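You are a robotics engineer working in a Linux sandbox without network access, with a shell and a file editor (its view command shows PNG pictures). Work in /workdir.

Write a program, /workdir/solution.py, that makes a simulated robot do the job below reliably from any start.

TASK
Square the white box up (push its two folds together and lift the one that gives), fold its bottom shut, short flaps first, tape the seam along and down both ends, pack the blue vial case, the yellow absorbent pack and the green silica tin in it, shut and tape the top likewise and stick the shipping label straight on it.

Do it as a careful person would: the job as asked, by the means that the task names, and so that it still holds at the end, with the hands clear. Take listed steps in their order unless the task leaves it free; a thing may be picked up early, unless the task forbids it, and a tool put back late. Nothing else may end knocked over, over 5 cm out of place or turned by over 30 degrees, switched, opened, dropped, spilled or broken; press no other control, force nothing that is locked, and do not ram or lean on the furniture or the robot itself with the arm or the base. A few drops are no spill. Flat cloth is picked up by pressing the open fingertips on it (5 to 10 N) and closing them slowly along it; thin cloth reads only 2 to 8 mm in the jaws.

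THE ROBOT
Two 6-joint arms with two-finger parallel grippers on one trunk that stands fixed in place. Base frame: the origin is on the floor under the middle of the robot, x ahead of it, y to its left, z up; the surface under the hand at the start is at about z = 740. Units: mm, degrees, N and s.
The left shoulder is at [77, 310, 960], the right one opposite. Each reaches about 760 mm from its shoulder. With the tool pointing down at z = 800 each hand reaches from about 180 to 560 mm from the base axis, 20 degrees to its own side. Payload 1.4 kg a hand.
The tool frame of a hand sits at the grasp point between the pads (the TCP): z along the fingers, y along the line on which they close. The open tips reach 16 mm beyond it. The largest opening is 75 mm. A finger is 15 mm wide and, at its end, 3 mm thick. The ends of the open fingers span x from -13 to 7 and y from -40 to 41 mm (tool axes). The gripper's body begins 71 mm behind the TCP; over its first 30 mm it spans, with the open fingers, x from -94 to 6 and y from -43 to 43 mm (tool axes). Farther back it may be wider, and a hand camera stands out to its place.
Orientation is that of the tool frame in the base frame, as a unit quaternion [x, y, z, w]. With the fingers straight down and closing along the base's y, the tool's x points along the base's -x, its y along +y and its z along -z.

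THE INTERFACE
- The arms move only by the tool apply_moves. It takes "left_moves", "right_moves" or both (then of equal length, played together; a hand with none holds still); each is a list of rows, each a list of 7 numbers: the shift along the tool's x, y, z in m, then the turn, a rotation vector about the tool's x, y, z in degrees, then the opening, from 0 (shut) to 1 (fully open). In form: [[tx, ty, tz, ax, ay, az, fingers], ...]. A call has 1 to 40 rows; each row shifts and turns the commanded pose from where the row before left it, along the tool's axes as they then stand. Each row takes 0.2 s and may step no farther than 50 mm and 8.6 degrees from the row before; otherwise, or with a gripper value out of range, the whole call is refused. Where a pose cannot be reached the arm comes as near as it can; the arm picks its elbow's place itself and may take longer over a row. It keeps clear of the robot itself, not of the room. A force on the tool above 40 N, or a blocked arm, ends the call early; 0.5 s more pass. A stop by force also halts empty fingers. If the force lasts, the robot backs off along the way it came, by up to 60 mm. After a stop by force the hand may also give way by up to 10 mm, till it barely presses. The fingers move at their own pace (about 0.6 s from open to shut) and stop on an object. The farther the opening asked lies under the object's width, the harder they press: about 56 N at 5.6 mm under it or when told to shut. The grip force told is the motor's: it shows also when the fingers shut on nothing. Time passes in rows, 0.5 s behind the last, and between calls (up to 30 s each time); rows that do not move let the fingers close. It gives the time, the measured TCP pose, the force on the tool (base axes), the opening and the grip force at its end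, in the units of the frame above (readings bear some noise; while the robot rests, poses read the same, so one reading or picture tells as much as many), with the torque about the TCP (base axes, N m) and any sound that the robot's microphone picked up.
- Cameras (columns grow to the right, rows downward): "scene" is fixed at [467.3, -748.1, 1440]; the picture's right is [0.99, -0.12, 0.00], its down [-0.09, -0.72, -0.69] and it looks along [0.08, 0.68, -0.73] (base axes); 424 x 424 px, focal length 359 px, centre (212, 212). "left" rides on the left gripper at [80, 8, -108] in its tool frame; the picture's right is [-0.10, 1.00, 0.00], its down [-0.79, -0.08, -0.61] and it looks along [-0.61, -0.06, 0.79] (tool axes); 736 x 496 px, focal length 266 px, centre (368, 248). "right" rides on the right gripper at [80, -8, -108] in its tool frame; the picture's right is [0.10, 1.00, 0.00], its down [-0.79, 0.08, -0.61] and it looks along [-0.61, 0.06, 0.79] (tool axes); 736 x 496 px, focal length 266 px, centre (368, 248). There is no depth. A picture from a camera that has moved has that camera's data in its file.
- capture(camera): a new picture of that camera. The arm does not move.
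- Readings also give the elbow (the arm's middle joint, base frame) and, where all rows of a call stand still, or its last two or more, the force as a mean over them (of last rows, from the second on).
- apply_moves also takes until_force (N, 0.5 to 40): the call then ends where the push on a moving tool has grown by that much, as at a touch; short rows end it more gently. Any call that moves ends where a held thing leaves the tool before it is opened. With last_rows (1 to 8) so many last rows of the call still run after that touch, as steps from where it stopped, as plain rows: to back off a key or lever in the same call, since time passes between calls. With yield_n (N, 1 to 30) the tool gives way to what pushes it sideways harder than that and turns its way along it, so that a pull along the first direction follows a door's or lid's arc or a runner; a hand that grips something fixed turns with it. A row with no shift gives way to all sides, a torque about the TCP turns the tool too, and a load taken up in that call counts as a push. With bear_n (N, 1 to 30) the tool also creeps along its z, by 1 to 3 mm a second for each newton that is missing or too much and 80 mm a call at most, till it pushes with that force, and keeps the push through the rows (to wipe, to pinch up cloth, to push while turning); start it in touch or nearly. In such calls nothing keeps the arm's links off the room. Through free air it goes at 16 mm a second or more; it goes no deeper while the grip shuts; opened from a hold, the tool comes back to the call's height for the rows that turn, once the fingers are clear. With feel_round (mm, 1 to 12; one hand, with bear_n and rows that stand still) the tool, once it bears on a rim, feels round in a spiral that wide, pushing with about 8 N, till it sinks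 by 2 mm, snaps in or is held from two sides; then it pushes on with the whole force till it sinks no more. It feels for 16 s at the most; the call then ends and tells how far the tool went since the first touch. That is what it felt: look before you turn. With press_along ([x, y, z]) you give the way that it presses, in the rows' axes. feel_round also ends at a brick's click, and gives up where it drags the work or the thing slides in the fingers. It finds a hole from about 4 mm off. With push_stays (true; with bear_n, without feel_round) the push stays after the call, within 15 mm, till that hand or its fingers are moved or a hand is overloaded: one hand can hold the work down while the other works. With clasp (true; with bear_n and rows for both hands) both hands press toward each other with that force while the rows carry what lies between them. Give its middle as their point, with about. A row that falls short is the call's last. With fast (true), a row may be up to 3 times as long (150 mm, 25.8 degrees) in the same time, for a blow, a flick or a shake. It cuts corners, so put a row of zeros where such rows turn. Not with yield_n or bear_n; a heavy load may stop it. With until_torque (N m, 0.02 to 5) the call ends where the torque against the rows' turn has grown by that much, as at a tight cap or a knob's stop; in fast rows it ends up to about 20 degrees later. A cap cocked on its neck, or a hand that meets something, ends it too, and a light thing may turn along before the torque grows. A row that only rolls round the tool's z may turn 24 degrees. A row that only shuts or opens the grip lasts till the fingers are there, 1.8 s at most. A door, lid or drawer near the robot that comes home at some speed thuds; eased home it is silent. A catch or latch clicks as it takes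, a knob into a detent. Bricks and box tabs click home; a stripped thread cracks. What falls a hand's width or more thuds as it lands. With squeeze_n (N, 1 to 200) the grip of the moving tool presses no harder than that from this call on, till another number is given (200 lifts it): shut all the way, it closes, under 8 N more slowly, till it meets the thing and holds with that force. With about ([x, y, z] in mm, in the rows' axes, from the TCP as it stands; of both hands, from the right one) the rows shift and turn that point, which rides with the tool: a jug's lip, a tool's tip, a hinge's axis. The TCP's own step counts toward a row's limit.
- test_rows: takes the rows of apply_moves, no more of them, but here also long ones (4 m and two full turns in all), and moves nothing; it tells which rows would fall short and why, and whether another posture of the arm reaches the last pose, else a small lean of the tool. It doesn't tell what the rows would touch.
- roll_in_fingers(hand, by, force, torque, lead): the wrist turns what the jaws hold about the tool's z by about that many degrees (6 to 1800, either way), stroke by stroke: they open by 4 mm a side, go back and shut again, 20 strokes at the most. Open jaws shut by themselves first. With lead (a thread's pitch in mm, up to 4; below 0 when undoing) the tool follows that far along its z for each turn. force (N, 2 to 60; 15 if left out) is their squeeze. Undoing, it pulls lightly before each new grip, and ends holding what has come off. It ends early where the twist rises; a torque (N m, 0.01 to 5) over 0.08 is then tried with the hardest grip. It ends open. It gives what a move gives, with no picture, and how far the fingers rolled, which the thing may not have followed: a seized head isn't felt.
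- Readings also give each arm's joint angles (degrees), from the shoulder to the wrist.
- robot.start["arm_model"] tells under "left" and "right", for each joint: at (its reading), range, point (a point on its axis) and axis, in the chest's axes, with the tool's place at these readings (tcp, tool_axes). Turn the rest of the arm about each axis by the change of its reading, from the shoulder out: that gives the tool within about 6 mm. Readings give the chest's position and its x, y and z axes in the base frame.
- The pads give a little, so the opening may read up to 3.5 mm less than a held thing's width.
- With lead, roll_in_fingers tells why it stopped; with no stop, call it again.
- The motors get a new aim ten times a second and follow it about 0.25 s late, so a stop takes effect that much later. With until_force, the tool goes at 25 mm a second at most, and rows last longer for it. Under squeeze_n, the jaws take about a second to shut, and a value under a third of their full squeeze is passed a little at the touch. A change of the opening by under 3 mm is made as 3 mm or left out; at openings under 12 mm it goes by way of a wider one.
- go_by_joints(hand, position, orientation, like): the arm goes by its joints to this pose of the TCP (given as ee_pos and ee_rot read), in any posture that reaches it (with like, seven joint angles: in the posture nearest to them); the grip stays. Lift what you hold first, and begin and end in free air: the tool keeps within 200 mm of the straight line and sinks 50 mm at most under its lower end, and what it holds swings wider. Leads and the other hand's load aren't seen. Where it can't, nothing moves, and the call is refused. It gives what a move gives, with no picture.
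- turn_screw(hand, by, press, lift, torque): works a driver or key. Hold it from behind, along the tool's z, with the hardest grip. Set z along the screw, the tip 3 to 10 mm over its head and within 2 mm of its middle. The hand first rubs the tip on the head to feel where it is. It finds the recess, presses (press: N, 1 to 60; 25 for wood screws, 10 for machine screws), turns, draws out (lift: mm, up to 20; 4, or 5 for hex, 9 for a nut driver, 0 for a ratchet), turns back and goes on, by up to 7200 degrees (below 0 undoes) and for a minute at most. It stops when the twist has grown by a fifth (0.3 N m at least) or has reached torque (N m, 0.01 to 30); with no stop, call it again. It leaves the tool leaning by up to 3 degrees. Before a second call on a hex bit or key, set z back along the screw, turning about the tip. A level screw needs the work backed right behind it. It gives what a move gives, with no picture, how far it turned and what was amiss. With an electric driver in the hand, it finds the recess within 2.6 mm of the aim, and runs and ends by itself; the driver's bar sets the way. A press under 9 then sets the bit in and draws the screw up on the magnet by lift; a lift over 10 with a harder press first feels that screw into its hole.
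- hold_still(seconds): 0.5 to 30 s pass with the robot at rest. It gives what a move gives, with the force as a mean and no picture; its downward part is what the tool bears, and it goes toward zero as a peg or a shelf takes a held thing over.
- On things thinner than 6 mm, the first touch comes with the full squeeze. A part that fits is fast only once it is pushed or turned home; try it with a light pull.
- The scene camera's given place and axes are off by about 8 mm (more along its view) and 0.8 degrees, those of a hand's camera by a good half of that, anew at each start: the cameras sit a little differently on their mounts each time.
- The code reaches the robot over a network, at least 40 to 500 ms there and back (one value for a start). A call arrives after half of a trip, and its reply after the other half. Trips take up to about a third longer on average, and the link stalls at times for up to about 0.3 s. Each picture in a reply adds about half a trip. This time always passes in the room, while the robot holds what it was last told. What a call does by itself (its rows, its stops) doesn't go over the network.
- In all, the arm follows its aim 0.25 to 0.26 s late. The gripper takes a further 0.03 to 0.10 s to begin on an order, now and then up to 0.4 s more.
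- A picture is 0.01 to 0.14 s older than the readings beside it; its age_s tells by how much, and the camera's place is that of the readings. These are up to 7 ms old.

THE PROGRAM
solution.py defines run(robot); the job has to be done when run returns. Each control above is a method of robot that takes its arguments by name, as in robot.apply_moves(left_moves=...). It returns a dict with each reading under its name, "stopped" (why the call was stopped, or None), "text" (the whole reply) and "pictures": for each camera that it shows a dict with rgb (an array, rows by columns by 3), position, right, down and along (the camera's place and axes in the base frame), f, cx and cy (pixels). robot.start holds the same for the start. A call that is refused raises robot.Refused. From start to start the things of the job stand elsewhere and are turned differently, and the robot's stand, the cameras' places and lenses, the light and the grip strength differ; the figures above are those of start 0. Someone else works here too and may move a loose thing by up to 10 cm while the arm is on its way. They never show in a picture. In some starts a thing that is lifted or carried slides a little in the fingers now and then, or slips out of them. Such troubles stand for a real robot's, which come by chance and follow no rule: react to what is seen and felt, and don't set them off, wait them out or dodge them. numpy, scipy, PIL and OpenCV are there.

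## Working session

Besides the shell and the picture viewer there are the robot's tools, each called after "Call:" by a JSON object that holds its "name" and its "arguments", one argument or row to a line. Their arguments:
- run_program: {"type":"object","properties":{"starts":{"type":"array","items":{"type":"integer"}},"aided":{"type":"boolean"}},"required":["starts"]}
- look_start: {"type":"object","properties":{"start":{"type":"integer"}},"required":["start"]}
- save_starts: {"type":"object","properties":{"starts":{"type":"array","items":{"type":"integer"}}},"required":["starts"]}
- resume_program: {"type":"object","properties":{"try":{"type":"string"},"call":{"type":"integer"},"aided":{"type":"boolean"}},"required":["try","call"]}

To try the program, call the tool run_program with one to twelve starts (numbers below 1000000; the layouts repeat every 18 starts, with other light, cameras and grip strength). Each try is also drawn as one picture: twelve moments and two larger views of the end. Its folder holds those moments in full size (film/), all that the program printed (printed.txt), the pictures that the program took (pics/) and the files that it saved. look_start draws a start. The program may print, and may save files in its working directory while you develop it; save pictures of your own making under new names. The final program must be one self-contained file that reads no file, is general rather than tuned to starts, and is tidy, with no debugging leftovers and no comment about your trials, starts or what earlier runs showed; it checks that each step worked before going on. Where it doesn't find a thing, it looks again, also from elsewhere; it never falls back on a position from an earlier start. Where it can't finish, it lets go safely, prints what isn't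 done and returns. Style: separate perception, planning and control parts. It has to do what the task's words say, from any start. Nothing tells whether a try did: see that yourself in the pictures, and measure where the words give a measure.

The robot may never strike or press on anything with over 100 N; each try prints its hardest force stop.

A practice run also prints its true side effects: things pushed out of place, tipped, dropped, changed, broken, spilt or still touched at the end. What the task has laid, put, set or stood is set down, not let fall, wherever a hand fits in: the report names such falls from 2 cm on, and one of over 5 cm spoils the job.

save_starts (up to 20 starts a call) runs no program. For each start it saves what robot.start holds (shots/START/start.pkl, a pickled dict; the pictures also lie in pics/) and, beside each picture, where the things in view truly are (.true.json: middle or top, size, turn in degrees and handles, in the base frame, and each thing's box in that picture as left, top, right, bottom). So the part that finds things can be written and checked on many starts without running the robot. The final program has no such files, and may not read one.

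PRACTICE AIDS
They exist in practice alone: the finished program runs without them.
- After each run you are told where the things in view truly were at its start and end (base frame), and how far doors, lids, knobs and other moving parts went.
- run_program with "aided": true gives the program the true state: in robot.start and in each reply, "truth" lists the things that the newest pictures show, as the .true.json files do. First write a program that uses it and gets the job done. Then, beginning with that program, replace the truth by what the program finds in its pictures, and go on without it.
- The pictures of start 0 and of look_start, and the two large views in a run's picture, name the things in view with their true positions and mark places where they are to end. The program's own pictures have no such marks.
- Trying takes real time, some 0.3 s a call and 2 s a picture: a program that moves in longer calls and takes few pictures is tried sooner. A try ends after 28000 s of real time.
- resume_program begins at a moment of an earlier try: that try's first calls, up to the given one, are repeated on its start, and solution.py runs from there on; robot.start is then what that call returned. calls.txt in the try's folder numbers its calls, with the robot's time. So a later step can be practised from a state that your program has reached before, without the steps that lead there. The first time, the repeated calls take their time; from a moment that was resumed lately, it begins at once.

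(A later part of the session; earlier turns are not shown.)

```bash
cd /workdir && cat src/e_planning3.py | sed -n 1,330p
```

```text
# --- the recipes ----------------------------------------------------------------------

X, Y = EYE[0], EYE[1]
END_WALL = HALF_LENGTH + HALF_CARD


def resting(hand, outward=0.0):
    return Aim(tool_at(hand, mirrored(hand, (outward - 10, -25, 125, 45, 10, 0))), 1.0)


REST = {hand: resting(hand) for hand in HANDS}


def touch(frame, point, R, into, force=0.0, grip=0.0, down=0.0):
    """The fingertips at a point of a frame, leading with the corner that meets the surface first."""
    x, y, _ = np.tanh(4 * into @ R)
    at = vec(9 * x - 3, 3 * y * (grip == 0), 16)
    return Aim(frame @ placing(at, vec(*point), R), grip, frame.R @ into * force - UP * down, at)


def both(aim_of):
    return {hand: aim_of(hand, SIDE[hand]) for hand in HANDS}


def way(start, goal, bow):
    """Places from a start to a goal, on a line that may bow toward the robot or away."""
    return [start.toward(goal, share).shifted(X * bow * sin(180 * share)) for share in (0.25, 0.5, 0.75, 1)]


@recipe(tilt=(0, 14, 40), apart=(60, 110, 150), near=(-40, 10, 60), bow=(-60, 0, 60))
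def dragging(flat, goal, tilt, apart, near, bow):
    """Two fingertips on top of the flat box slide it over the table."""
    def press(place, height, force=0, toward=None):
        def aim(hand, side):
            point = vec(-near, apart * side, 11 + height)
            aim = touch(Frame(), place @ point, leaning(-25 * side, tilt, -25 * side), -UP, force)
            drag = (toward or place) @ point - place @ point
            return aim._replace(push=aim.push + drag / (np.linalg.norm(drag) + 1) * force * 0.6)
        return both(aim)

    script, places = Script(), [flat.place, *way(flat.place, goal, bow)]
    script.add("ready", flat.model, **press(flat.place, 45))
    for force in (0, 5):
        script.add("take", flat.model, **press(flat.place, 0, force))
    for place, toward in zip(places, [*places[1:], goal]):
        script.add("shift", flat.at(place).model, **press(place, 0, 5, toward))
    for height in (0, 45):
        script.add("leave", **press(goal, height))
    return script


@recipe(left_toward=(-110, -50, -10), left_tilt=(20, 45, 70), right_toward=(10, 55, 120), right_tilt=(20, 42, 70),
        left_roll=(-100, 0, 100), right_roll=(-100, 0, 100), follow=(0, 0.5, 1), near=(-25, 0, 25),
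        up=(-15, 10, 30), bow=(-60, 0, 60))
def shifting(carton, goal, left_toward, left_tilt, right_toward, right_tilt, left_roll, right_roll,
             follow, near, up, bow):
    """Two fingertips, one on each end wall, slide the box over the table."""
    lean = {"left": (left_toward, left_tilt, left_toward + left_roll),
            "right": (right_toward, right_tilt, right_toward + right_roll)}

    def hold(place, gap, force=0, raised=0):
        middle = (carton.place.yaw + goal.yaw) / 2
        turn = rot_z(follow * (place.yaw - middle) + (middle - 90) / 2 - place.yaw)
        point = vec(0, near, carton.attitude.p[2] + up + raised) - X * up * sin(carton.lean) * sin(carton.tip)
        return both(lambda hand, side: touch(place, point + X * side * (END_WALL + gap),
                                             turn @ leaning(*lean[hand]), -side * X, force))

    script = Script()
    script.add("ready", carton.solid, **hold(carton.place, 28, raised=10))
    script.add("take", carton.solid, **hold(carton.place, 0))
    for place in (carton.place, *way(carton.place, goal, bow)):
        script.add("shift", carton.at(place).solid, **hold(place, 0, 8))
    for gap in (0, 25):
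        script.add("leave", carton.at(goal).solid, **hold(goal, gap, raised=gap / 3))
    return script


SLACK, UPPER_LAYER = 8.0, 10.2


def lying(angle):
    """The place of the box in that of the flat box, when its short walls have come up by an angle."""
    return level(0, 75 - HALF_WIDTH * cos(angle), 90, 0)


@recipe(station=((450, 500, 560), (-260, -100, 100), (-25, 0, 25)),
        left_toward=(-115, -90, -50), left_tilt=(20, 28, 36), right_lean=(15, 18, 26), right_forward=(5, 14, 30))
def opening(box, height, left_toward, left_tilt, right_lean, right_forward):
    """One open finger of the right hand pushes its fold toward the other and carries it up by friction.

    It takes the walls well past square, so that they spring back to about square. The fold gives
    only if that finger is on the upper layer alone and the left hand's on the lower one.
    """
    start = 0 if box.name == FLAT else 90 - box.lean
    floor = (box.place @ lying(start).inverse if start else box.place) @ Frame(Y * SLACK)

    def raised_to(angle):
        return Carton(BOX, floor @ lying(angle), tip=90, lean=90 - angle)

    def stop(force=0, down=6, back=0, raised=0):
        point = (0, 185 + back, raised + 6 * sin(left_tilt))
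        return touch(floor, point, leaning(left_toward, left_tilt), -Y, force, down=down)

    def finger(angle, gap, z, push=ZERO):
        R, tip = axes((tan(right_forward), tan(right_lean), -1), (-1, 0.15, 0)), vec(6, -FULL_OPENING / 2, 16)
        point = vec(0, -35 - 150 * cos(angle) - gap, 150 * sin(angle) + z)
        return Aim(floor @ placing(tip, point, R), 1.0, floor.R @ push, tip)

    def fold(angle, force, raised=0):
        return finger(angle, 0, 3.5 + raised, vec(0, cos(angle), -sin(angle)) * force)

    script, away = Script(), SLACK + 14
    script.add("ready", box.model, left=stop(0, 0, 0, 35), right=finger(start, away, 40))
    script.add("sound", box.model, left=stop(0, 0), right=finger(start, away, min(height, 1)))
    script.add("sound", left=stop(), right=finger(start, away, min(height, 1), -4 * UP))
    for gap, force in ((12, 0), (-6, 0), (0, 10 * (start < 15))):
        script.add("take", left=stop(force), right=finger(start, gap, height, Y * force))
    for angle, force in ((9, 12), (9, 28), (16, 22), (28, 14), (45, 9), (60, 8), (75, 8), (90, 8)):
        if angle > start:
            script.add("lift" if angle < 50 else "raise", left=stop(force * cos(angle)), right=fold(angle, force))
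    script.add("clear", raised_to(90).model, left=stop(0, 0, 8, 0))
    script.add("clear", raised_to(90).model, left=stop(0, 0, 20, 40))
    script.add("rest", raised_to(135).model, left=REST["left"])
    for angle, force, raised in ((105, 7, 0), (120, 6, 0), (132, 5, 0), (141, 5, 0), (128, 4, 0), (112, 2, 0),
                                 (96, 0, 0), (84, 0, 12), (84, 0, 40)):
        script.add("over", right=fold(angle, force, raised))
    script.result = raised_to(85)
    return script.then(standing_up(script.result, y=np.clip(script.result.place.p[1], -100, 60)))


@recipe(station=((470, 510, 570), (-170, -20, 130), (65, 90, 115)),
        x=(380, 402, 470), y=(-170, -10, 130), yaw=(62, 90, 118), pitch=(7, 15, 22), last=(14, 19, 27),
        lift=(25, 45, 70), up=(-8, 6, 25), deep=(17, 23, 34))
def standing_up(carton, x, y, yaw, pitch, last, lift, up, deep):
    """Both hands pinch the short flaps that face the robot and turn that end up.

    The wrists cannot turn all the way, so the flaps swing in a light grip for the last part.
    """
    grasp = axes((0, sin(pitch), -cos(pitch)), Y)

    def pinch(box, grip, back=0, raised=0, turn=0):
        return both(lambda hand, side: Aim(box.frame.raised(raised) @ Frame(
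            (side * HALF_LENGTH - up * sin(box.lean), -up * cos(box.lean), SHORT_HINGE + FLAP - deep + back), rot_x(turn) @ grasp), grip))

    def tipped(tip):
        box = replace(carton, lean=0.0, tip=tip)
        shift = HALF_WIDTH * (1 - cos(tip)) + box.depth * sin(tip)
        return box.at(level(x, y, yaw) @ Frame(Y * shift))

    script = Script()
    script.add("ready", carton.solid, **pinch(carton, 0.6, 68, 15))
    script.add("take", carton.solid, **pinch(carton, 0.6, 55))
    script.add("take", carton.without(*SHORT_FLAPS), False, **pinch(carton, 0.6))
    for share in np.linspace(0, 1, 7):
        box = replace(carton, lean=0.0, tip=90 + (last - 90) * share,
                      place=carton.place.toward(tipped(last).place, share))
        height = lift + (18 - lift) * share
        script.add("turn", box.at(box.place.raised(height)).solid, **pinch(box, 0, raised=height))
    script.add("rest", **pinch(tipped(last), 0, raised=1))
    for tip in np.linspace(last, 0, 3)[1:]:
        script.add("swing", tipped(tip).solid, **pinch(tipped(tip), 0, raised=-1, turn=tip - last))
    script.add("leave", tipped(0).solid, **pinch(tipped(0), 0.5, 68, turn=-last - 15))
    script.result = tipped(0)
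    return script.then(folding_short(tipped(0)))


FOLDING_STATION = ((380, 425, 470), (-170, -10, 130), (62, 90, 118))
TAPING_STATION = ((440, 502, 550), (-220, -150, 0), (120, 132, 148))
TAPE_END = 54.0
# A flap that has been folded by some angle springs back to about this share of it.
KEPT = 0.42
# The way along each flap's hinge to the robot, for a short flap, or to the left, for a long one.
TOWARD = (-1, 1, 1, -1)


def bending(carton, hand, flap, angle, along, pitch, deep, flipped, outward=0.0):
    """A hand pinches a flap and turns it about its hinge. Pushed instead, the light box would slide or shear."""
    toward = TOWARD[flap]
    pointing = vec(-toward * sin(pitch), 0, -cos(pitch))
    grasp = Frame((toward * along, 0, FLAP - deep), axes(pointing, (1 - 2 * flipped) * toward * np.cross(pointing, Y)))
    script, start, end = Script(), carton.flaps[flap], KEPT * angle

    def add(name, angle, grip, back=0, **other):
        box = carton.folded(angle, flap)
        script.add(name, box.model if back else box.without(flap), False,
                   **{hand: Aim((box.hinge(flap, angle) @ grasp).backed(back), grip)}, **other)

    add("ready", start, 0.6, 70, **{OTHER[hand]: resting(OTHER[hand], outward)})
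    add("take", start, 0.6)
    for step in (*np.linspace(start, angle, 5), (angle + end) / 2, end):
        add("bend", step, 0.0)
    add("bend", end, 0.5)
    add("leave", end, 0.5, 70)
    script.result = carton.folded(end, flap)
    return script


bending_short = recipe(FOLDING_STATION, angle=(36, 42, 50), along=(-45, -10, 25), pitch=(22, 40, 55), deep=(16, 20, 26),
                       flipped=[False])(bending)
bending_long = recipe(angle=(72, 82, 84), along=(78, 88, 92), pitch=(30, 55, 75), deep=(16, 20, 28),
                      outward=(0, 25, 50), flipped=[False, True])(bending)


def on_flap(carton, flap, R, along, angle, force=0, out=HALF_CARD, radius=57):
    """A fingertip on the outside of a flap, with the tool's axes given in those of the box."""
    hinge = replace(carton, lean=0.0).hinge(flap, angle)
    return touch(hinge, (TOWARD[flap] * along, out, radius), hinge.R.T @ carton.frame.R @ R, -Y, force)


@recipe(station=FOLDING_STATION, forward=(2, 8, 16), near=(-25, -8, 20))
def folding_short(carton, forward, near):
    """Each short flap, already bent, is pushed deep into the box, so that it springs back to about level."""
    def add(name, hands, angle, tilt=32, **how):
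        script.add(name, carton.without(*SHORT_FLAPS), **{hand: on_flap(
            carton, HANDS.index(hand), axes((-SIDE[hand] * tan(tilt), -tan(forward), -1), SIDE[hand] * X),
            near, angle, **how) for hand in hands})

    script = Script()
    add("ready", HANDS, 0, out=28, radius=105)
    add("fold", HANDS, 0, out=15)
    for angle, force in ((20, 0), (45, 3), (70, 4), (100, 4), (130, 4)):
        add("fold", HANDS, angle, force=force)
    for hand, (angle, tilt) in product(HANDS, ((145, 20), (160, 8), (170, 7), (160, 8), (145, 20), (130, 35))):
        add("fold", [hand], angle, tilt, force=2)
    for angle, radius in ((100, 57), (60, 57), (30, 110)):
        add("leave", HANDS, angle, radius=radius)
    script.result = carton.folded(85, *SHORT_FLAPS)
    return script


@recipe(right_along=(-40, -15, 40), right_slant=(-0.1, 0.3, 0.9), right_tilt=(15, 30, 50),
        left_along=(-10, 15, 50), left_slant=(0, 0.15, 0.6), left_tilt=(35, 52, 68))
def folding_long(carton, right_along, right_slant, right_tilt, left_along, left_slant, left_tilt):
    """Both long flaps, already bent, are pushed a little past level."""
    right, left = (right_slant, -sin(right_tilt), -cos(right_tilt)), (-sin(left_tilt), left_slant, -cos(left_tilt))

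    def add(name, angle, **how):
        script.add(name, carton.folded(max(angle, 35), *LONG_FLAPS).without(*SHORT_FLAPS),
                   right=on_flap(carton, 2, axes(right, Y), right_along, angle, **how),
                   left=on_flap(carton, 3, axes(left, Y), left_along, angle, **how))

    script = Script()
    add("ready", 15, out=20, radius=105)
    for angle, force in ((15, 0), (35, 0), (55, 4), (75, 8), (90, 10), (106, 12)):
        add("fold", angle, force=force)
    for angle, force in ((80, 4), (45, 0)):
        add("leave", angle, force=force)
    add("leave", 15, out=20, radius=105)
    script.result = carton.folded(46, *LONG_FLAPS)
    return script


@recipe(station=TAPING_STATION, hold_along=(50, 68, 85), hold_tilt=(22, 32, 38), brace_along=(-30, 45, 62),
        brace_toward=(100, 130, 150), brace_tilt=(35, 62, 76), brace_grip=(0.6, 0.8, 1), flip=[0, 180])
def taping(carton, gun, grasp, hold_along, hold_tilt, brace_along, brace_toward, brace_tilt, brace_grip, flip):
    """The left hand holds the flaps shut, then steadies the box; the right one rolls the tape on."""
    script, top, box = Script(), carton.top, replace(carton, flaps=SHUT).solid
    wall = END_WALL + ROLLER_RADIUS

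    def roll(name, along, height, lean, push=ZERO, **left):
        R = axes(Y, (-sin(lean), 0, -cos(lean)))
        place = top @ placing(ROLLER, vec(along, 0, height), R)
        aim = Aim(place @ grasp, 0.0, top.R @ push, grasp.inverse @ ROLLER)
        script.add(name, box, carried=gun.at(place).model, right=aim, **left)

    def hold(height, force=0, back=0):
        return touch(top, (hold_along + back, 0, height), axes((-sin(hold_tilt), 0, -cos(hold_tilt)), X), -UP, force, 1.0)

    def brace(height, force=0):
        across = -66 + brace_grip * FULL_OPENING / 2 * abs(cos(brace_toward))
        return touch(top, (brace_along, across, height), leaning(brace_toward, brace_tilt, brace_toward + flip),
                     -UP, force, brace_grip)

    # The arm is so soft at the roller that it is led clear past each corner before it presses the other way.
    on_top, pause = ROLLER_RADIUS, -25
    roll("ready", -wall - 40, -25, -20, left=hold(95, back=20))
    for height, force in ((45, 0), (0, 12), (0, 26)):
        script.add("hold", box, left=hold(height, force))
    for along, height, force in ((-wall - 15, -TAPE_END, 0), (-wall, -TAPE_END, 0), (-wall, -TAPE_END, 5), (-wall, -14, 5)):
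        roll("wall", along, height, -20, X * force)
    roll("start", -wall, on_top + 10, -20, 3 * X)
    roll("start", 8 - END_WALL, on_top + 10, -15)
    roll("start", 8 - END_WALL, on_top, -15, -6 * UP)
    roll("start", pause, on_top, 0, -6 * UP)
    for name, aim in (("let go", hold(0)), ("let go", hold(35)), ("swap", brace(35)),
                      ("brace", brace(0)), ("brace", brace(0, 28))):
        roll(name, pause, on_top, 0, -6 * UP, left=aim)
    for along, lean, force in ((40, 20, 6), (80, 35, 6), (END_WALL - 6, 50, 5), (END_WALL + 6, 55, 2), (wall + 8, 60, 0)):
        roll("finish", along, on_top, lean, -force * UP)
    roll("finish", wall + 8, -8, 60)
    for height in (-8, 6 - TAPE_END):
        roll("finish", wall, height, 60, -5 * X)
    roll("cut", wall, -TAPE_END, 30, -4 * X)
    roll("leave", wall + 20, -TAPE_END, 30)
    roll("leave", wall + 20, 45, 30, left=brace(0))
    script.add("leave", box, left=brace(35))
    return script


@recipe(station=((385, 440, 490), (-170, -10, 130), (62, 90, 118)),
        x=(365, 480, 540), y=(-170, -10, 130), yaw=(65, 90, 115), cant=(8, 12, 15), roll=(12, 25, 42), up=(30, 42, 48))
def laying_down(carton, x, y, yaw, cant, roll, up):
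    """The open fingertips clasp the end walls and turn the open end from below toward the robot."""
    fin = vec(0, -cos(roll), -sin(roll))

    def clasp(box, gap, force=0):
        return both(lambda hand, side: touch(
            box.frame, (side * (END_WALL + gap), -up, 0),
            axes(-side * X * cos(cant) - fin * sin(cant), -fin), -side * X, force, 1.0))

    script, lying = Script(), replace(carton, place=level(x, y, yaw), tip=90.0)
    script.add("ready", carton.solid, **clasp(carton, 25))
    for force in (0, 15):
        script.add("take", carton.solid, **clasp(carton, 0, force))
    for share in np.linspace(0, 1, 7):
        box = replace(carton, place=carton.place.toward(lying.place, share).raised(14), tip=180 - 90 * share)
        script.add("turn", box.solid, **clasp(box, 0, 15))
    for gap, force in ((0, 15), (0, 0), (25, 0)):
        script.add("leave", lying.solid, **clasp(lying, gap, force))
    script.result = lying
    return script.then(standing_up(lying, x=420, y=y))


def grasp_of(point, tilt, flipped=False, turn=0.0):
    """The tool in a thing's frame, pointing down and along its x."""
    return Frame(ZERO, rot_z(turn)) @ Frame(point, axes((sin(tilt), 0, -cos(tilt)), X if flipped else -X))
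```

```bash
cd /workdir && sed -n 330,505p src/e_planning3.py; cat dev/harness.py
```

```text
# The gun can be worked only with this grasp, which is out of reach unless it lies near and at an angle.
WORKING_GRASP = grasp_of((-85.5, HANDLE[1], 21), 15, flipped=True)


def carrying_grasp(tilt):
    return grasp_of((-99.5, HANDLE[1], 21), tilt)


def add_taking(script, thing, hand, grasp, lift, *beside):
    tool, near, opening = thing.place @ grasp, joined(thing.model, *beside), thing.holding.opening
    script.add("ready", near, **{hand: Aim(tool.backed(75), opening), OTHER[hand]: REST[OTHER[hand]]})
    script.add("near", **{hand: Aim(tool.backed(45), opening)})
    script.add("take", near, **{hand: Aim(tool, opening)})
    script.add("lift", **{hand: Aim(tool.raised(lift), 0.0)})
    script.grasp = grasp


def moving(thing, hand, grasp, goal, lift, *beside):
    script, near = Script(), joined(*beside) if beside else None
    add_taking(script, thing, hand, grasp, lift, *beside)
    for place in way(thing.place.raised(lift), goal.raised(lift), 0):
        script.add("carry", near, False, thing.at(place).model, **{hand: Aim(place @ grasp, 0.0)})
    for back in (0, 75):
        script.add("leave", near, False, **{hand: Aim((goal @ grasp).backed(back), thing.holding.opening)})
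    script.result = thing.at(goal)
    return script


def item_grasp(item, tilt, ahead, flipped, end, spin):
    if item.name == TIN:
        return grasp_of((0, 0, item.size[2] - 12), tilt, flipped, spin - item.place.yaw if item.is_round else end)
    return grasp_of((ahead, 0, item.size[2] - 10), tilt, flipped, end)


@recipe(tilt=(0, 15, 55), spin=(-100, 0, 100), turn=(-90, 0, 90), lift=(12, 20, 120), end=[0, 180], flipped=[False, True])
def setting_aside(item, hand, spot, tilt, spin, turn, lift, end, flipped):
    grasp = item_grasp(item, tilt, 0, flipped, end, spin)
    return moving(item, hand, grasp, level(*spot[:2], item.place.yaw + turn), lift)


@recipe(toward=(-70, 0, 70), tilt=(10, 25, 38), roll=(-100, 0, 100), heading=(-70, 0, 70), distance=(60, 100, 130))
def drawing_in(item, hand, toward, tilt, roll, heading, distance):
    """A fingertip on top of an item that cannot be gripped where it lies slides it toward the arm."""
    x, y, _ = item.place.p - arm_base(hand)
    script, outward = Script(), bearing(y, x)
    R, drag = leaning(outward + toward, tilt, outward + toward + roll), rot_z(outward + heading) @ -X

    def add(name, share, height, force=0, pull=0, **other):
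        script.result = item.at(item.place.shifted(drag * distance * share))
        aim = touch(Frame(), script.result.place.p - 8 * drag + UP * (item.size[2] + height), R, -UP, force)
        script.add(name, script.result.model, **{hand: aim._replace(push=aim.push + drag * pull)}, **other)

    add("ready", 0, 45, **{OTHER[hand]: REST[OTHER[hand]]})
    for share, height, force, pull in ((0, 0, 0, 0), (0, 0, 6, 0), (0.3, 0, 6, 3), (0.65, 0, 6, 3), (1, 0, 6, 3),
                                       (1, 0, 0, 0), (1, 45, 0, 0)):
        add("draw", share, height, force, pull)
    return script


@recipe(x=(400, 520, 640), y=(-560, -420, -250), yaw=(30, 62, 100), lift=(15, 25, 60), tilt=(5, 20, 50))
def parking_gun(gun, x, y, yaw, lift, tilt):
    """The gun is laid down at an angle at which the working grasp is within reach."""
    script = moving(gun, "right", carrying_grasp(tilt), level(x, y, yaw), lift)
    script.update({"next " + name: run for name, run in taking_gun(script.result).items()})
    return script


@recipe(station=((400, 480, 560), (-170, -40, 130), (85, 120, 150)), lift=(20, 40, 60), tilt=(5, 20, 50))
def returning_gun(carton, gun, home, lift, tilt):
    return moving(gun, "right", carrying_grasp(tilt), home, lift, carton.solid)


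@recipe()
def taking_gun(gun):
    script = Script()
    add_taking(script, gun, "right", WORKING_GRASP, 60)
    return script


FLOOR = HALF_CARD - SHORT_HINGE


# Where each item lies across the box; the tin lies on the case. All keep to the middle of its
# length, where the short flaps can swing down past them.
STOWAGE = {CASE: -38, PACK: 38, TIN: -38}


@recipe(station=((360, 420, 480), (-170, 0, 150), (55, 90, 125)),
        tilt=(0, 10, 30), ahead=(-10, 5, 20), along=(-7, 0, 7), cant=(13, 15, 17), spin=(-100, 0, 100),
        end=[0, 180], flipped=[False, True])
def packing(carton, item, hand, base, tilt, ahead, along, cant, spin, end, flipped):
    """An item goes in lengthwise, canted so that the body of the hand stays in the middle of the box."""
    script, width, across = Script(), item.size[1], STOWAGE[item.name]
    grasp = item_grasp(item, tilt, ahead, flipped, end, spin)
    add_taking(script, item, hand, grasp, 60, carton.solid)
    heading = spin - item.place.yaw if item.is_round else end
    R = rot_x(np.sign(across) * cant) @ rot_z(90 + 90 * SIDE[hand] - heading)

    def add(name, height, share, play):
        place = Frame((along, across * share, FLOOR + base + width / 2 * sin(cant) + height), R)
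        script.add(name, carton.model, share == 1,
                   **{hand: Aim(carton.frame @ place @ grasp, (width + play) / FULL_OPENING)})

    clear = LONG_HINGE + FLAP + 14 - FLOOR - base
    add("above", clear, 0, 0)
    for height, share in ((95 - base, 0.45), (50 - base, 1), (0, 1)):
        add("lower", height, share, 0)
    for height, share in ((30, 1), (105 - base, 0.45), (clear, 0)):
        add("leave", height, share, 9)
    return script


@recipe(spin=(-50, 0, 50), nod=(-18, 0, 18), pan=(-24, 0, 24), height=(285, 305, 335), hand=list(HANDS))
def peering(carton, spin, nod, pan, height, hand):
    """A hand's camera looks down into the open box."""
    script, R = Script(), rot_z(spin + 90 - 90 * SIDE[hand]) @ rot_x(nod) @ rot_y(pan) @ DOWN
    tool = Frame(carton.frame @ (UP * height), R) @ camera_mount(hand).inverse
    script.add("ready", carton.solid, False, **{**REST, hand: Aim(tool, 1.0)})
    return script


PINCHING_TIP = vec(-3, 0, 16)


def pitched(grasp, pitch):
    """A grasp of the label, turned down about the fingertips."""
    return placing(PINCHING_TIP, grasp @ PINCHING_TIP, rot_y(pitch) @ grasp.R)


@recipe(swing=(-45, 0, 45), aside=(-15, 0, 15), pitch=(0, 14, 40), flipped=[False, True])
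def peeling(feeder, swing, aside, pitch, flipped):
    """The left hand pinches by its faces the end of the label that stands out, and lifts it off the feeder."""
    script, label, opening = Script(), feeder.place @ Frame(LABEL_PLACE), HOLDING[LABEL].opening
    pinch = vec(LABEL_PINCH - LABEL_SIZE[0] / 2 - 8 * abs(sin(swing)), aside, 0)
    script.grasp = placing(PINCHING_TIP, pinch, rot_z(swing) @ axes(X, Y * (1 - 2 * flipped)))
    tool = label @ pitched(script.grasp, pitch)
    script.add("ready", feeder.model, False, left=Aim(tool.backed(45), opening), right=REST["right"])
    script.add("take", FEEDER_BODY.at(feeder.place), left=Aim(tool, opening))
    for along, height in ((0, 8), (4, 25), (14, 50), (14, 100)):
        script.add("peel", left=Aim(tool.shifted(label.R @ vec(along, 0, height)), 0.0))
    return script


@recipe(station=((420, 490, 560), (-230, -130, 40), (85, 128, 160)), pitch=(20, 23, 34),
        press_toward=(-10, 45, 110), press_tilt=(10, 22, 36), press_roll=(-100, 0, 100), half=[-1, 1])
def labelling(carton, grasp, pitch, press_toward, press_tilt, press_roll, half):
    """The label's hanging end is set on first. The right hand holds it while the left lets go.

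    It is then dabbed down all over; rubbing would drag the box along.
    """
    script, box, length = Script(), carton.solid, LABEL_SIZE[0]
    label = carton.top @ Frame((0, half * 30, 0), rot_z(180))

    def lay(height, grip=0.0, back=0):
        nearer = length - np.sqrt(length ** 2 - min(height, 60) ** 2)
        return Aim(label @ pitched(grasp, pitch).shifted((nearer - back, 0, height + grip * FULL_OPENING / 2)), grip)

    def press(height, force=0, along=22, across=0):
        R = label.R.T @ leaning(press_toward, press_tilt, press_toward + press_roll)
        return touch(label, (along, across, height), R, -UP, force)

    script.add("ready", box, left=lay(105), right=Aim(press(100).tool.backed(60), 0.0))
    for height in (65, 45, 25, 12, 4):
        script.add("lay", box, left=lay(height))
    for height, force in ((30, 0), (0, 0), (0, 8)):
        script.add("press", box, right=press(height, force))
    for height, back in ((4, 0), (4, 0), (4, 35), (40, 70)):
        script.add("let go", box, left=lay(height, 0.2, back))
    script.add("let go", box, right=press(16))
    script.add("away", box, left=REST["left"])
    for along, across in product(np.linspace(-50, 50, 7), (-27, 0, 27)):
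        for height, force in ((16, 0), (0, 7), (0, 7), (16, 0), (16, 0)):
            script.add("dab", box, right=press(height, force, along, across))
    script.add("dab", box, right=press(60))
    return script


# ---- development harness ----
import pickle,sys,types,time,base64,io,traceback,zlib
np.set_printoptions(precision=1,suppress=True,linewidth=200)
class Proxy:
    def __init__(s,robot,n=0): s.robot=robot; s.n=n; s.start=robot.start; s.Refused=robot.Refused; s.truth={}; s.clock=0
    def __getattr__(s,name):
        f=getattr(s.robot,name)
        def call(**k):
            s.n+=1; o=f(**k); t=o.get('truth') or []; t=t['things'] if isinstance(t,dict) else t
            s.clock=o.get('clock',s.clock)
            if name=='capture':
                for x in t: s.truth[x['name']]=dict(x,n=s.n)
            if o.get('heard') or o.get('stopped'): print(f'  [{s.n}] heard',o.get('heard'),'stopped',o.get('stopped'))
            odd=[l for l in o.get('text','').split('\n') if l and not l.startswith(('left_','right_','clock','chest','truth','heard','left joints','right joints','stopped'))] if name!='capture' else []
            if odd: print(f'  [{s.n}] TEXT',' '.join(odd)[:300])
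            return o
        return call
def _new(c): return object.__new__(c)
class _P(pickle.Pickler):
    def persistent_id(s,o):
        if isinstance(o,Proxy): return 'robot'
        if isinstance(o,(type,types.FunctionType)) and globals().get(o.__name__) is o and o.__module__==__name__: return o.__name__
    def reducer_override(s,o):
        if isinstance(o,Thing): return type(o),tuple(getattr(o,f) for f in o.__dataclass_fields__)
        if isinstance(o,(Load,Aim,Block,Balls)): return type(o),tuple(o)
        if isinstance(o,Frame): return Frame,(o.p,o.R)
        if isinstance(o,(Job,Eyes,Bench)): return _new,(type(o),),o.__dict__
        if isinstance(o,Arms): return _new,(Arms,),{**o.__dict__,'reply':{k:v for k,v in o.reply.items() if k not in('pictures','truth')}}
        return NotImplemented
class _U(pickle.Unpickler):
    robot=None
    def persistent_load(s,i): return s.robot if i=='robot' else thing_at if i=='Thing' else (lambda *a:Load(*a[:2])) if i=='Load' else globals()[i]
def dumps(o): b=io.BytesIO(); _P(b).dump(o); return b.getvalue()
def loads(b,robot=None): u=_U(io.BytesIO(b)); u.robot=robot; return u.load()
def f3(p): return f'({p.p[0]:.0f},{p.p[1]:.0f},{p.yaw:.0f})'
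def show(t): return f3(t.place)+' SIDE'*getattr(t,'on_side',0)+(f' tip{t.tip:.0f} lean{t.lean:.0f} {np.round(t.flaps).astype(int).tolist()}'.replace(', ',',') if t.name==BOX else '')
def true_of(name,T,n):
    T={k:v for k,v in T.items() if v['n']>n-4}; V=np.array
    if name in (BOX,FLAT):
        if 'white box' not in T: return ''
        if name==FLAT: return f3(level(*T['white box']['centre'][:2],T['white box']['yaw']+90)@Frame((0,-75,0)))
        W={k:T['white box %s wall'%k] for k in ('right','back','left') if 'white box %s wall'%k in T}; F=V(T['white box']['centre'],float)
        if not W: return 'no wall'
        z=-unit(next(iter(W.values()))['axis'])
        if 'back' in W: e=unit(V(W['back']['pivot'],float)-W['back']['centre']); c=(F+W['back']['centre'])/2
        elif 'right' in W: e=unit(V(W['right']['pivot'])-F); c=F+W['right']['centre']-W['right']['pivot']
        else: h=V(W['left']['pivot'],float)-W['left']['centre']; c=F+h; e=unit(F+2*h-W['left']['pivot'])
        fl=' '.join(f"{k.split()[2][0]}{k.split()[3][0]}{v.get('now',0):.0f}" for k,v in T.items() if k.endswith('flap') and abs(v.get('now',0))>3)
        return f"({c[0]:.0f},{c[1]:.0f},{bearing(e[1],e[0])%180:.0f}) z{c[2]:.0f} tip{np.degrees(np.arccos(z[2])):.0f} wall{next(iter(W.values())).get('now',0):.0f} {fl}"
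    k={GUN:'red tape gun',LEAFLET:'box leaflet'}.get(name,name)
    if k not in T: return ''
    f=level(*T[k]['centre'][:2],T[k]['yaw']+90*(name==FEEDER))
    return f3(f@Frame((37.5,8.5,0)) if name==GUN else f)+f" z{T[k]['centre'][2]:.0f}"
COL='marg1 tab1 body1 fing1 marg2 tab2 body2 fing2 arms held edge'.split()
def why(pl,script,lim=3):
    own,oth=pl.shortfalls(script); names=[n for n,r in script.items() for _ in r]; o=[]
    for j in range(own.shape[1]):
        i=own[:,j].argmax()
        if own[i,j]>lim: o.append(f'{COL[j]}@{names[i]}{i}={own[i,j]:.0f}')
    for j in range(oth.shape[1]):
        i=oth[:,j].argmax()
        if oth[i,j]>lim and pl.names[j] not in ITEM_SIZE: o.append(f'{pl.names[j][-6:]}/{i%4}@{names[i//4]}{i//4}={oth[i,j]:.0f}')
    return ' '.join(o)
WHY_SHIFT=False; R_=None; LOOKS={}
def instrument():
    find,plan,look=Bench.find,Planner.plan,Eyes.look
    def find2(s,name,views,others=()):
        t=time.process_time(); was=s.things.get(name); ok=find(s,name,views,others)
        if R_.n>45 or not ok: print(f'  [{R_.n}] {name[-6:]}',show(s.things[name]) if ok else 'NOT FOUND, guess '+(show(was) if was else ''),'T',true_of(name,R_.truth,R_.n),f'{time.process_time()-t:.0f}s')
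        return ok
    def plan2(s,rec,*mv):
        t=time.process_time(); w=rec.write
        while hasattr(w,'func'): w=w.func
        try: p=plan(s,rec,*mv)
        except Trouble:
            p=s._tune(rec,rec.station,ITEM_SIZE); print(' FAIL',w.__name__,f3(p.place or s.thing.place),why(s,p.script)); raise
        if p.place and WHY_SHIFT: h=s._tune(rec,None,ITEM_SIZE); print('   here',f3(s.thing.place),why(s,h.script))
        print(f' {w.__name__}','->'+f3(p.place) if p.place else '',f'w{p.worst:.1f} {time.process_time()-t:.0f}s',[k[-4:] for k in p.in_the_way] or '',why(s,p.script)); return p
    def look2(s,*names,**k):
        vs=look(s,*names,**k)
        if s.scene is not None:
            d=dict(n=R_.n,job=JOB,views=[(v.name,{**v.picture,'rgb':cv2.imencode('.jpg',v.rgb,[1,97])[1]},v.camera,cv2.imencode('.png',v.free)[1],v.white) for v in vs],things=dict(JOB.things),truth=dict(R_.truth),tools={h:s.arms.tool(h) for h in HANDS},load=dict(s.arms.load),bench=(JOB.bench.near,JOB.bench.right,JOB.bench.left))
            open(f'look{R_.n:03d}.pkl','wb').write(dumps(d))
        return vs
    play=Arms._play
    def play2(s,tracks,options):
        try: return play(s,tracks,options)
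        finally:
            f=sys._getframe(2)
            while f.f_code.co_name in('follow','grip','travel','move'): f=f.f_back
            o=f'{R_.n} {f.f_code.co_name} {len(next(iter(tracks.values())))}r'
            for h in tracks:
                a=tracks[h][-1]; t=s.tool(h); o+=f" | {h[0]} at {(a.tool@a.at).round().astype(int)} off {t@a.at-a.tool@a.at} {t.apart(a.tool)[1]:.0f}d ask {a.push.round().astype(int)} push {s.pushing(h,a.at).round().astype(int)} F {np.round(s.reply[h+'_force']).astype(int)} w {s.width(h):.1f}"
            open('moves.txt','a').write(' '.join(o.split()).replace('[ ','[')+'\n')
    Arms._play=play2
    rec=Job.recover
    def logged(name):
        f=globals()[name]
        def g(*a): r=f(*a); print(f'  [{R_.n}]',name,r); return r
        globals()[name]=g
    logged('slide_in_jaws'); logged('fit_across')
    def rec2(s): checkpoint(f'r{R_.n}'); return rec(s)
    Job.recover=rec2
    Bench.find,Planner.plan,Eyes.look=find2,plan2,look2
def checkpoint(tag):
    open(f'cp_{tag}.pkl','wb').write(dumps((R_.n,JOB))); print(f'== {tag} call {R_.n} t={R_.clock:.0f}',flush=True)
def snap(tag=''):
    JOB.eyes.look(); print(f'  [{R_.n}] {tag}',true_of(BOX,R_.truth,R_.n))
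def run(robot):
    global R_,JOB
    R_=Proxy(robot); instrument()
    import builtins
    def say(*a,**k):
        t=' '.join(map(str,a)); open('log.txt','a').write(t+'\n')
        if EXTRA or t.startswith(('A try','ERR',' FAIL','Giving','END')): builtins.print((f'[{R_.n}] ' if not EXTRA else '')+t[:230],flush=True)
    globals()['print']=say
    if STATE: R_.n,JOB=loads(zlib.decompress(base64.b64decode(STATE)),R_)
    else: JOB=Job(R_)
    job=JOB
    JOB.__dict__.setdefault('movable',set(ITEM_SIZE))
    if isinstance(JOB.packed,set): JOB.packed={k:Item(k,Frame()) for k in JOB.packed}
    try:
        if EXTRA: exec(EXTRA,globals(),) 
        for k,(what,step) in enumerate(job.steps()):
            if FIRST<=k<LAST:
                checkpoint(k); print('  ',what)
                job.persist(step) if hasattr(job,'persist') and not RAW else step()
        checkpoint(min(LAST,99)); print('END',f'cpu {time.process_time():.0f}')
    except Exception:
        e=sys.exc_info(); print('ERR',repr(e[1])[:200],[f'{f.name}:{f.lineno}' for f in traceback.extract_tb(e[2])][1:]); checkpoint('err')
```

```bash
cd /workdir && grep -n "" runs/096_start16*/log.txt | sed -n '1,400p' | grep -v "^.*find " | tail -n 90 | cut -c1-260
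```

```text
64:  [215] box (453,-220,127) tip0 lean1 [90,90,49,65] T (446,-224,127) z866 tip180 wall89 bb48 fb48 lb88 rb88 3s
65:  [215] fit_across None
66:A try failed, as the tape is not to be seen in the gun.
67:== r215 call 215 t=473
68:  [227] box (452,-221,128) tip0 lean1 [90,90,45,46] T (446,-224,127) z866 tip180 wall89 bb48 fb48 lb88 rb88 3s
69: taping  w3.8 2s  arms@finish21=4 xtures/0@finish21=4
70: taking_gun  w0.0 0s  
71:  [231] pe gun (517,-419,63) T (510,-423,62) z769 0s
72:  [235] pe gun (517,-419,63) T (510,-423,62) z769 1s
73: taping  w3.8 2s  arms@finish21=4 xtures/0@finish21=4
74:  [240] slide_in_jaws 1.4482987960689755
75:  [242] box (452,-220,128) tip0 lean2 [90,90,68,40] T (446,-224,127) z866 tip180 wall89 bb48 fb48 lb88 rb88 3s
76:  [242] fit_across None
77:A try failed, as the tape is not to be seen in the gun.
78:== r242 call 242 t=535
79:  [254] box (452,-220,128) tip0 lean2 [90,90,45,46] T (446,-224,127) z866 tip180 wall89 bb48 fb48 lb88 rb88 3s
80: taping  w3.2 3s  arms@finish21=3 xtures/0@finish22=3
81: taking_gun  w0.0 0s  
82:  [258] pe gun (516,-420,63) T (509,-424,62) z769 0s
83:  [262] pe gun (517,-421,63) T (509,-424,62) z769 0s
84: taping  w3.2 2s  arms@finish21=3 xtures/0@finish22=3
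85:  [267] slide_in_jaws 3.723901729824999
86:  [269] box (451,-220,128) tip0 lean2 [90,90,69,40] T (446,-224,127) z866 tip180 wall89 bb48 fb48 lb88 rb88 3s
87:  [269] fit_across None
88:A try failed, as the tape is not to be seen in the gun.
89:== r269 call 269 t=596
90:  [281] box (443,-199,126) tip0 lean2 [90,90,42,1] T (434,-204,124) z866 tip180 wall89 bb48 fb46 lb88 rb88 2s
91: taping ->(458,-220,130) w2.9 5s  
92: shifting  w0.8 0s  
93:  [285] box (441,-200,126) tip0 lean2 [90,90,41,2] T (434,-204,124) z866 tip180 wall89 bb48 fb46 lb88 rb88 2s
94:  [292] box (446,-223,128) tip0 lean3 [90,90,90,1] T (440,-226,126) z866 tip180 wall87 bb48 fb47 lb89 rb89 5s
95: taping ->(459,-220,129) w1.8 4s  
96: shifting  w0.0 0s  
97:  [296] box (447,-223,128) tip0 lean4 [90,90,89,2] T (440,-226,126) z866 tip180 wall87 bb48 fb47 lb89 rb89 5s
98:  [303] box (451,-221,132) tip0 lean4 [90,90,90,1] T (444,-224,131) z866 tip180 wall87 bb48 fb47 lb89 rb89 5s
99: taping ->(459,-220,129) w1.9 3s  
100: shifting  w0.5 0s  
101:  [307] box (450,-220,132) tip0 lean3 [90,90,91,1] T (444,-224,131) z866 tip180 wall87 bb48 fb47 lb89 rb89 5s
102:  [314] box (447,-223,132) tip0 lean4 [90,90,90,2] T (440,-226,131) z866 tip180 wall87 bb48 fb47 lb89 rb89 5s
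103: taping ->(459,-220,129) w1.9 3s  
104: shifting  w0.0 0s  
105:  [318] box (446,-222,132) tip0 lean3 [90,90,90,0] T (440,-226,131) z866 tip180 wall87 bb48 fb47 rb89 5s
106:  [325] box (446,-222,132) tip0 lean4 [90,90,90,5] T (440,-226,131) z866 tip180 wall87 bb48 fb48 lb89 rb89 5s
107: taping ->(458,-220,129) w1.5 6s  
108: shifting  w0.0 0s  
109:  [329] box (447,-221,132) tip0 lean4 [90,90,89,6] T (440,-226,131) z866 tip180 wall87 bb48 fb48 rb89 5s
110:  [336] box (450,-219,132) tip0 lean4 [90,90,91,88] T (443,-223,130) z866 tip180 wall87 bb48 fb47 lb89 rb89 5s
111: taping ->(459,-220,129) w2.0 4s  
112: shifting  w0.0 0s  
113:  [340] box (450,-218,132) tip0 lean4 [90,90,91,87] T (443,-223,130) z866 tip180 wall87 bb48 fb47 lb89 rb89 5s
114:  [347] box (450,-218,132) tip0 lean4 [90,90,91,87] T (443,-222,130) z866 tip180 wall87 bb48 fb47 lb89 rb89 3s
115: taping ->(459,-220,129) w1.8 6s  
116: shifting  w0.1 0s  
117:  [351] box (450,-218,132) tip0 lean4 [90,90,91,87] T (443,-222,130) z866 tip180 wall87 bb48 fb47 lb89 rb89 3s
118:  [358] box (450,-219,133) tip0 lean4 [90,90,90,90] T (442,-224,131) z866 tip180 wall87 bb48 fb46 lb89 rb89 5s
119:A try failed, as no room can be made to work on the box.
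120:== r358 call 358 t=794
121:  [368] box (450,-219,133) tip0 lean3 [90,90,92,94] T (442,-224,131) z866 tip180 wall87 bb48 fb46 lb89 rb89 5s
122: taping ->(458,-220,130) w2.9 6s  
123: shifting  w0.4 0s  
124:  [372] box (450,-219,133) tip0 lean3 [90,90,90,90] T (442,-224,131) z866 tip180 wall87 bb48 fb46 lb89 rb89 5s
125:  [379] box (448,-220,133) tip0 lean4 [90,90,87,90] T (440,-224,131) z866 tip180 wall87 bb48 fb46 lb89 rb89 5s
126: taping ->(459,-220,129) w1.8 4s  
127: shifting  w0.1 0s  
128:  [383] ca tin (399,-573,43) SIDE T (373,-490,-59) z758 1s
129:  [383] box (447,-219,133) tip0 lean3 [90,90,87,89] T (440,-224,131) z866 tip180 wall87 bb48 fb46 lb89 rb89 5s
130:  [390] box (447,-222,133) tip0 lean4 [90,90,90,89] T (441,-226,131) z866 tip180 wall87 bb48 fb46 lb89 rb89 5s
131: taping ->(459,-220,129) w1.9 4s  
132: shifting  w0.5 0s  
133:  [394] box (448,-221,133) tip0 lean3 [90,90,90,90] T (441,-226,131) z866 tip180 wall87 bb48 fb46 lb89 rb89 5s
134:  [401] box (446,-222,132) tip0 lean3 [90,90,88,90] T (440,-226,131) z866 tip180 wall87 bb48 fb47 lb89 rb89 5s
135: taping ->(459,-220,129) w1.9 3s  
136: shifting  w0.0 0s  
137:  [405] box (447,-221,132) tip0 lean4 [90,90,94,90] T (440,-226,131) z866 tip180 wall87 bb48 fb47 rb89 5s
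138:  [412] box (447,-223,133) tip0 lean4 [90,90,90,90] T (440,-226,131) z866 tip180 wall87 bb48 fb47 lb89 rb89 5s
139: taping ->(458,-220,129) w1.5 5s  
140: shifting  w0.7 0s  
141:  [416] box (448,-221,133) tip0 lean3 [90,90,90,87] T (440,-226,131) z866 tip180 wall87 bb48 fb47 lb89 rb89 3s
142:  [423] box (445,-222,133) tip0 lean4 [90,90,90,88] T (438,-226,132) z866 tip180 wall87 bb48 fb46 lb89 rb89 5s
143: taping ->(459,-220,129) w2.0 3s  
144: shifting  w0.6 0s  
145:  [427] box (445,-222,133) tip0 lean3 [90,90,90,90] T (438,-226,132) z866 tip180 wall87 bb48 fb46 lb89 rb89 4s
146:  [434] box (447,-222,134) tip0 lean4 [90,90,90,90] T (440,-226,132) z866 tip180 wall87 bb48 fb46 lb89 rb89 5s
147: taping ->(459,-220,129) w1.8 5s  
148: shifting  w0.1 0s  
149:  [438] box (447,-221,134) tip0 lean4 [90,90,90,87] T (440,-226,132) z866 tip180 wall87 bb48 fb46 lb89 rb89 5s
150:  [445] box (444,-223,133) tip0 lean4 [90,90,90,90] T (438,-227,132) z866 tip180 wall87 bb48 fb46 lb89 rb89 5s
151:A try failed, as no room can be made to work on the box.
152:ERR Trouble('5 tries in a row failed') ['persist:2457']
153:== err call 445 t=990
```

```bash
cd /workdir && export OMP_NUM_THREADS=1 && ls runs/096_start16*/look* | sed 's/.*look//;s/.pkl//' | tr '\n' ' '; cat dev/vl.py; python dev/vl.py 096_start16 214 215 281 358 -w 480 -k 4
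```

```text
033 037 047 051 055 065 069 080 084 091 095 107 111 119 127 134 138 142 152 156 163 167 174 178 186 194 200 204 208 213 214 215 227 231 235 240 241 242 254 258 262 267 268 269 281 285 292 296 303 307 314 318 325 329 336 340 347 351 358 368 372 379 383 390 394 401 405 412 416 423 427 434 438 445 """vl.py RUN N [N..] [-w width] [-c cams] [-n]: the views of a look, with what was believed before it"""
exec(open('/workdir/dev/lib.py').read())
A=sys.argv[1:]
def opt(k,d):
    if k in A: i=A.index(k); v=A[i+1]; del A[i:i+2]; return v
    return d
w=int(opt('-w',480)); cams=opt('-c','lrs'); cols=int(opt('-k',len(cams))); bare='-n' in A; A=[a for a in A if a!='-n']; ims=[]
for n in A[1:]:
    o=look_of(A[0],n); ts=list(o['things'].values())+[l.thing.at(o['tools'][h]@l.grasp.inverse) for h,l in o['load'].items() if l]
    m=joined(*(t.model for t in ts))
    for v in o['views']:
        if v.name[0] in cams:
            im=v.rgb[:,:,::-1].copy() if bare else overlay(v,m)
            if v.name=='scene': im=cv2.resize(im[110:340,50:391],(736,496),interpolation=cv2.INTER_CUBIC)
            cv2.putText(im,f'{n}{v.name[0]}',(5,25),0,0.9,(0,255,255),2); ims.append(im)
montage(ims,cols,w)
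```

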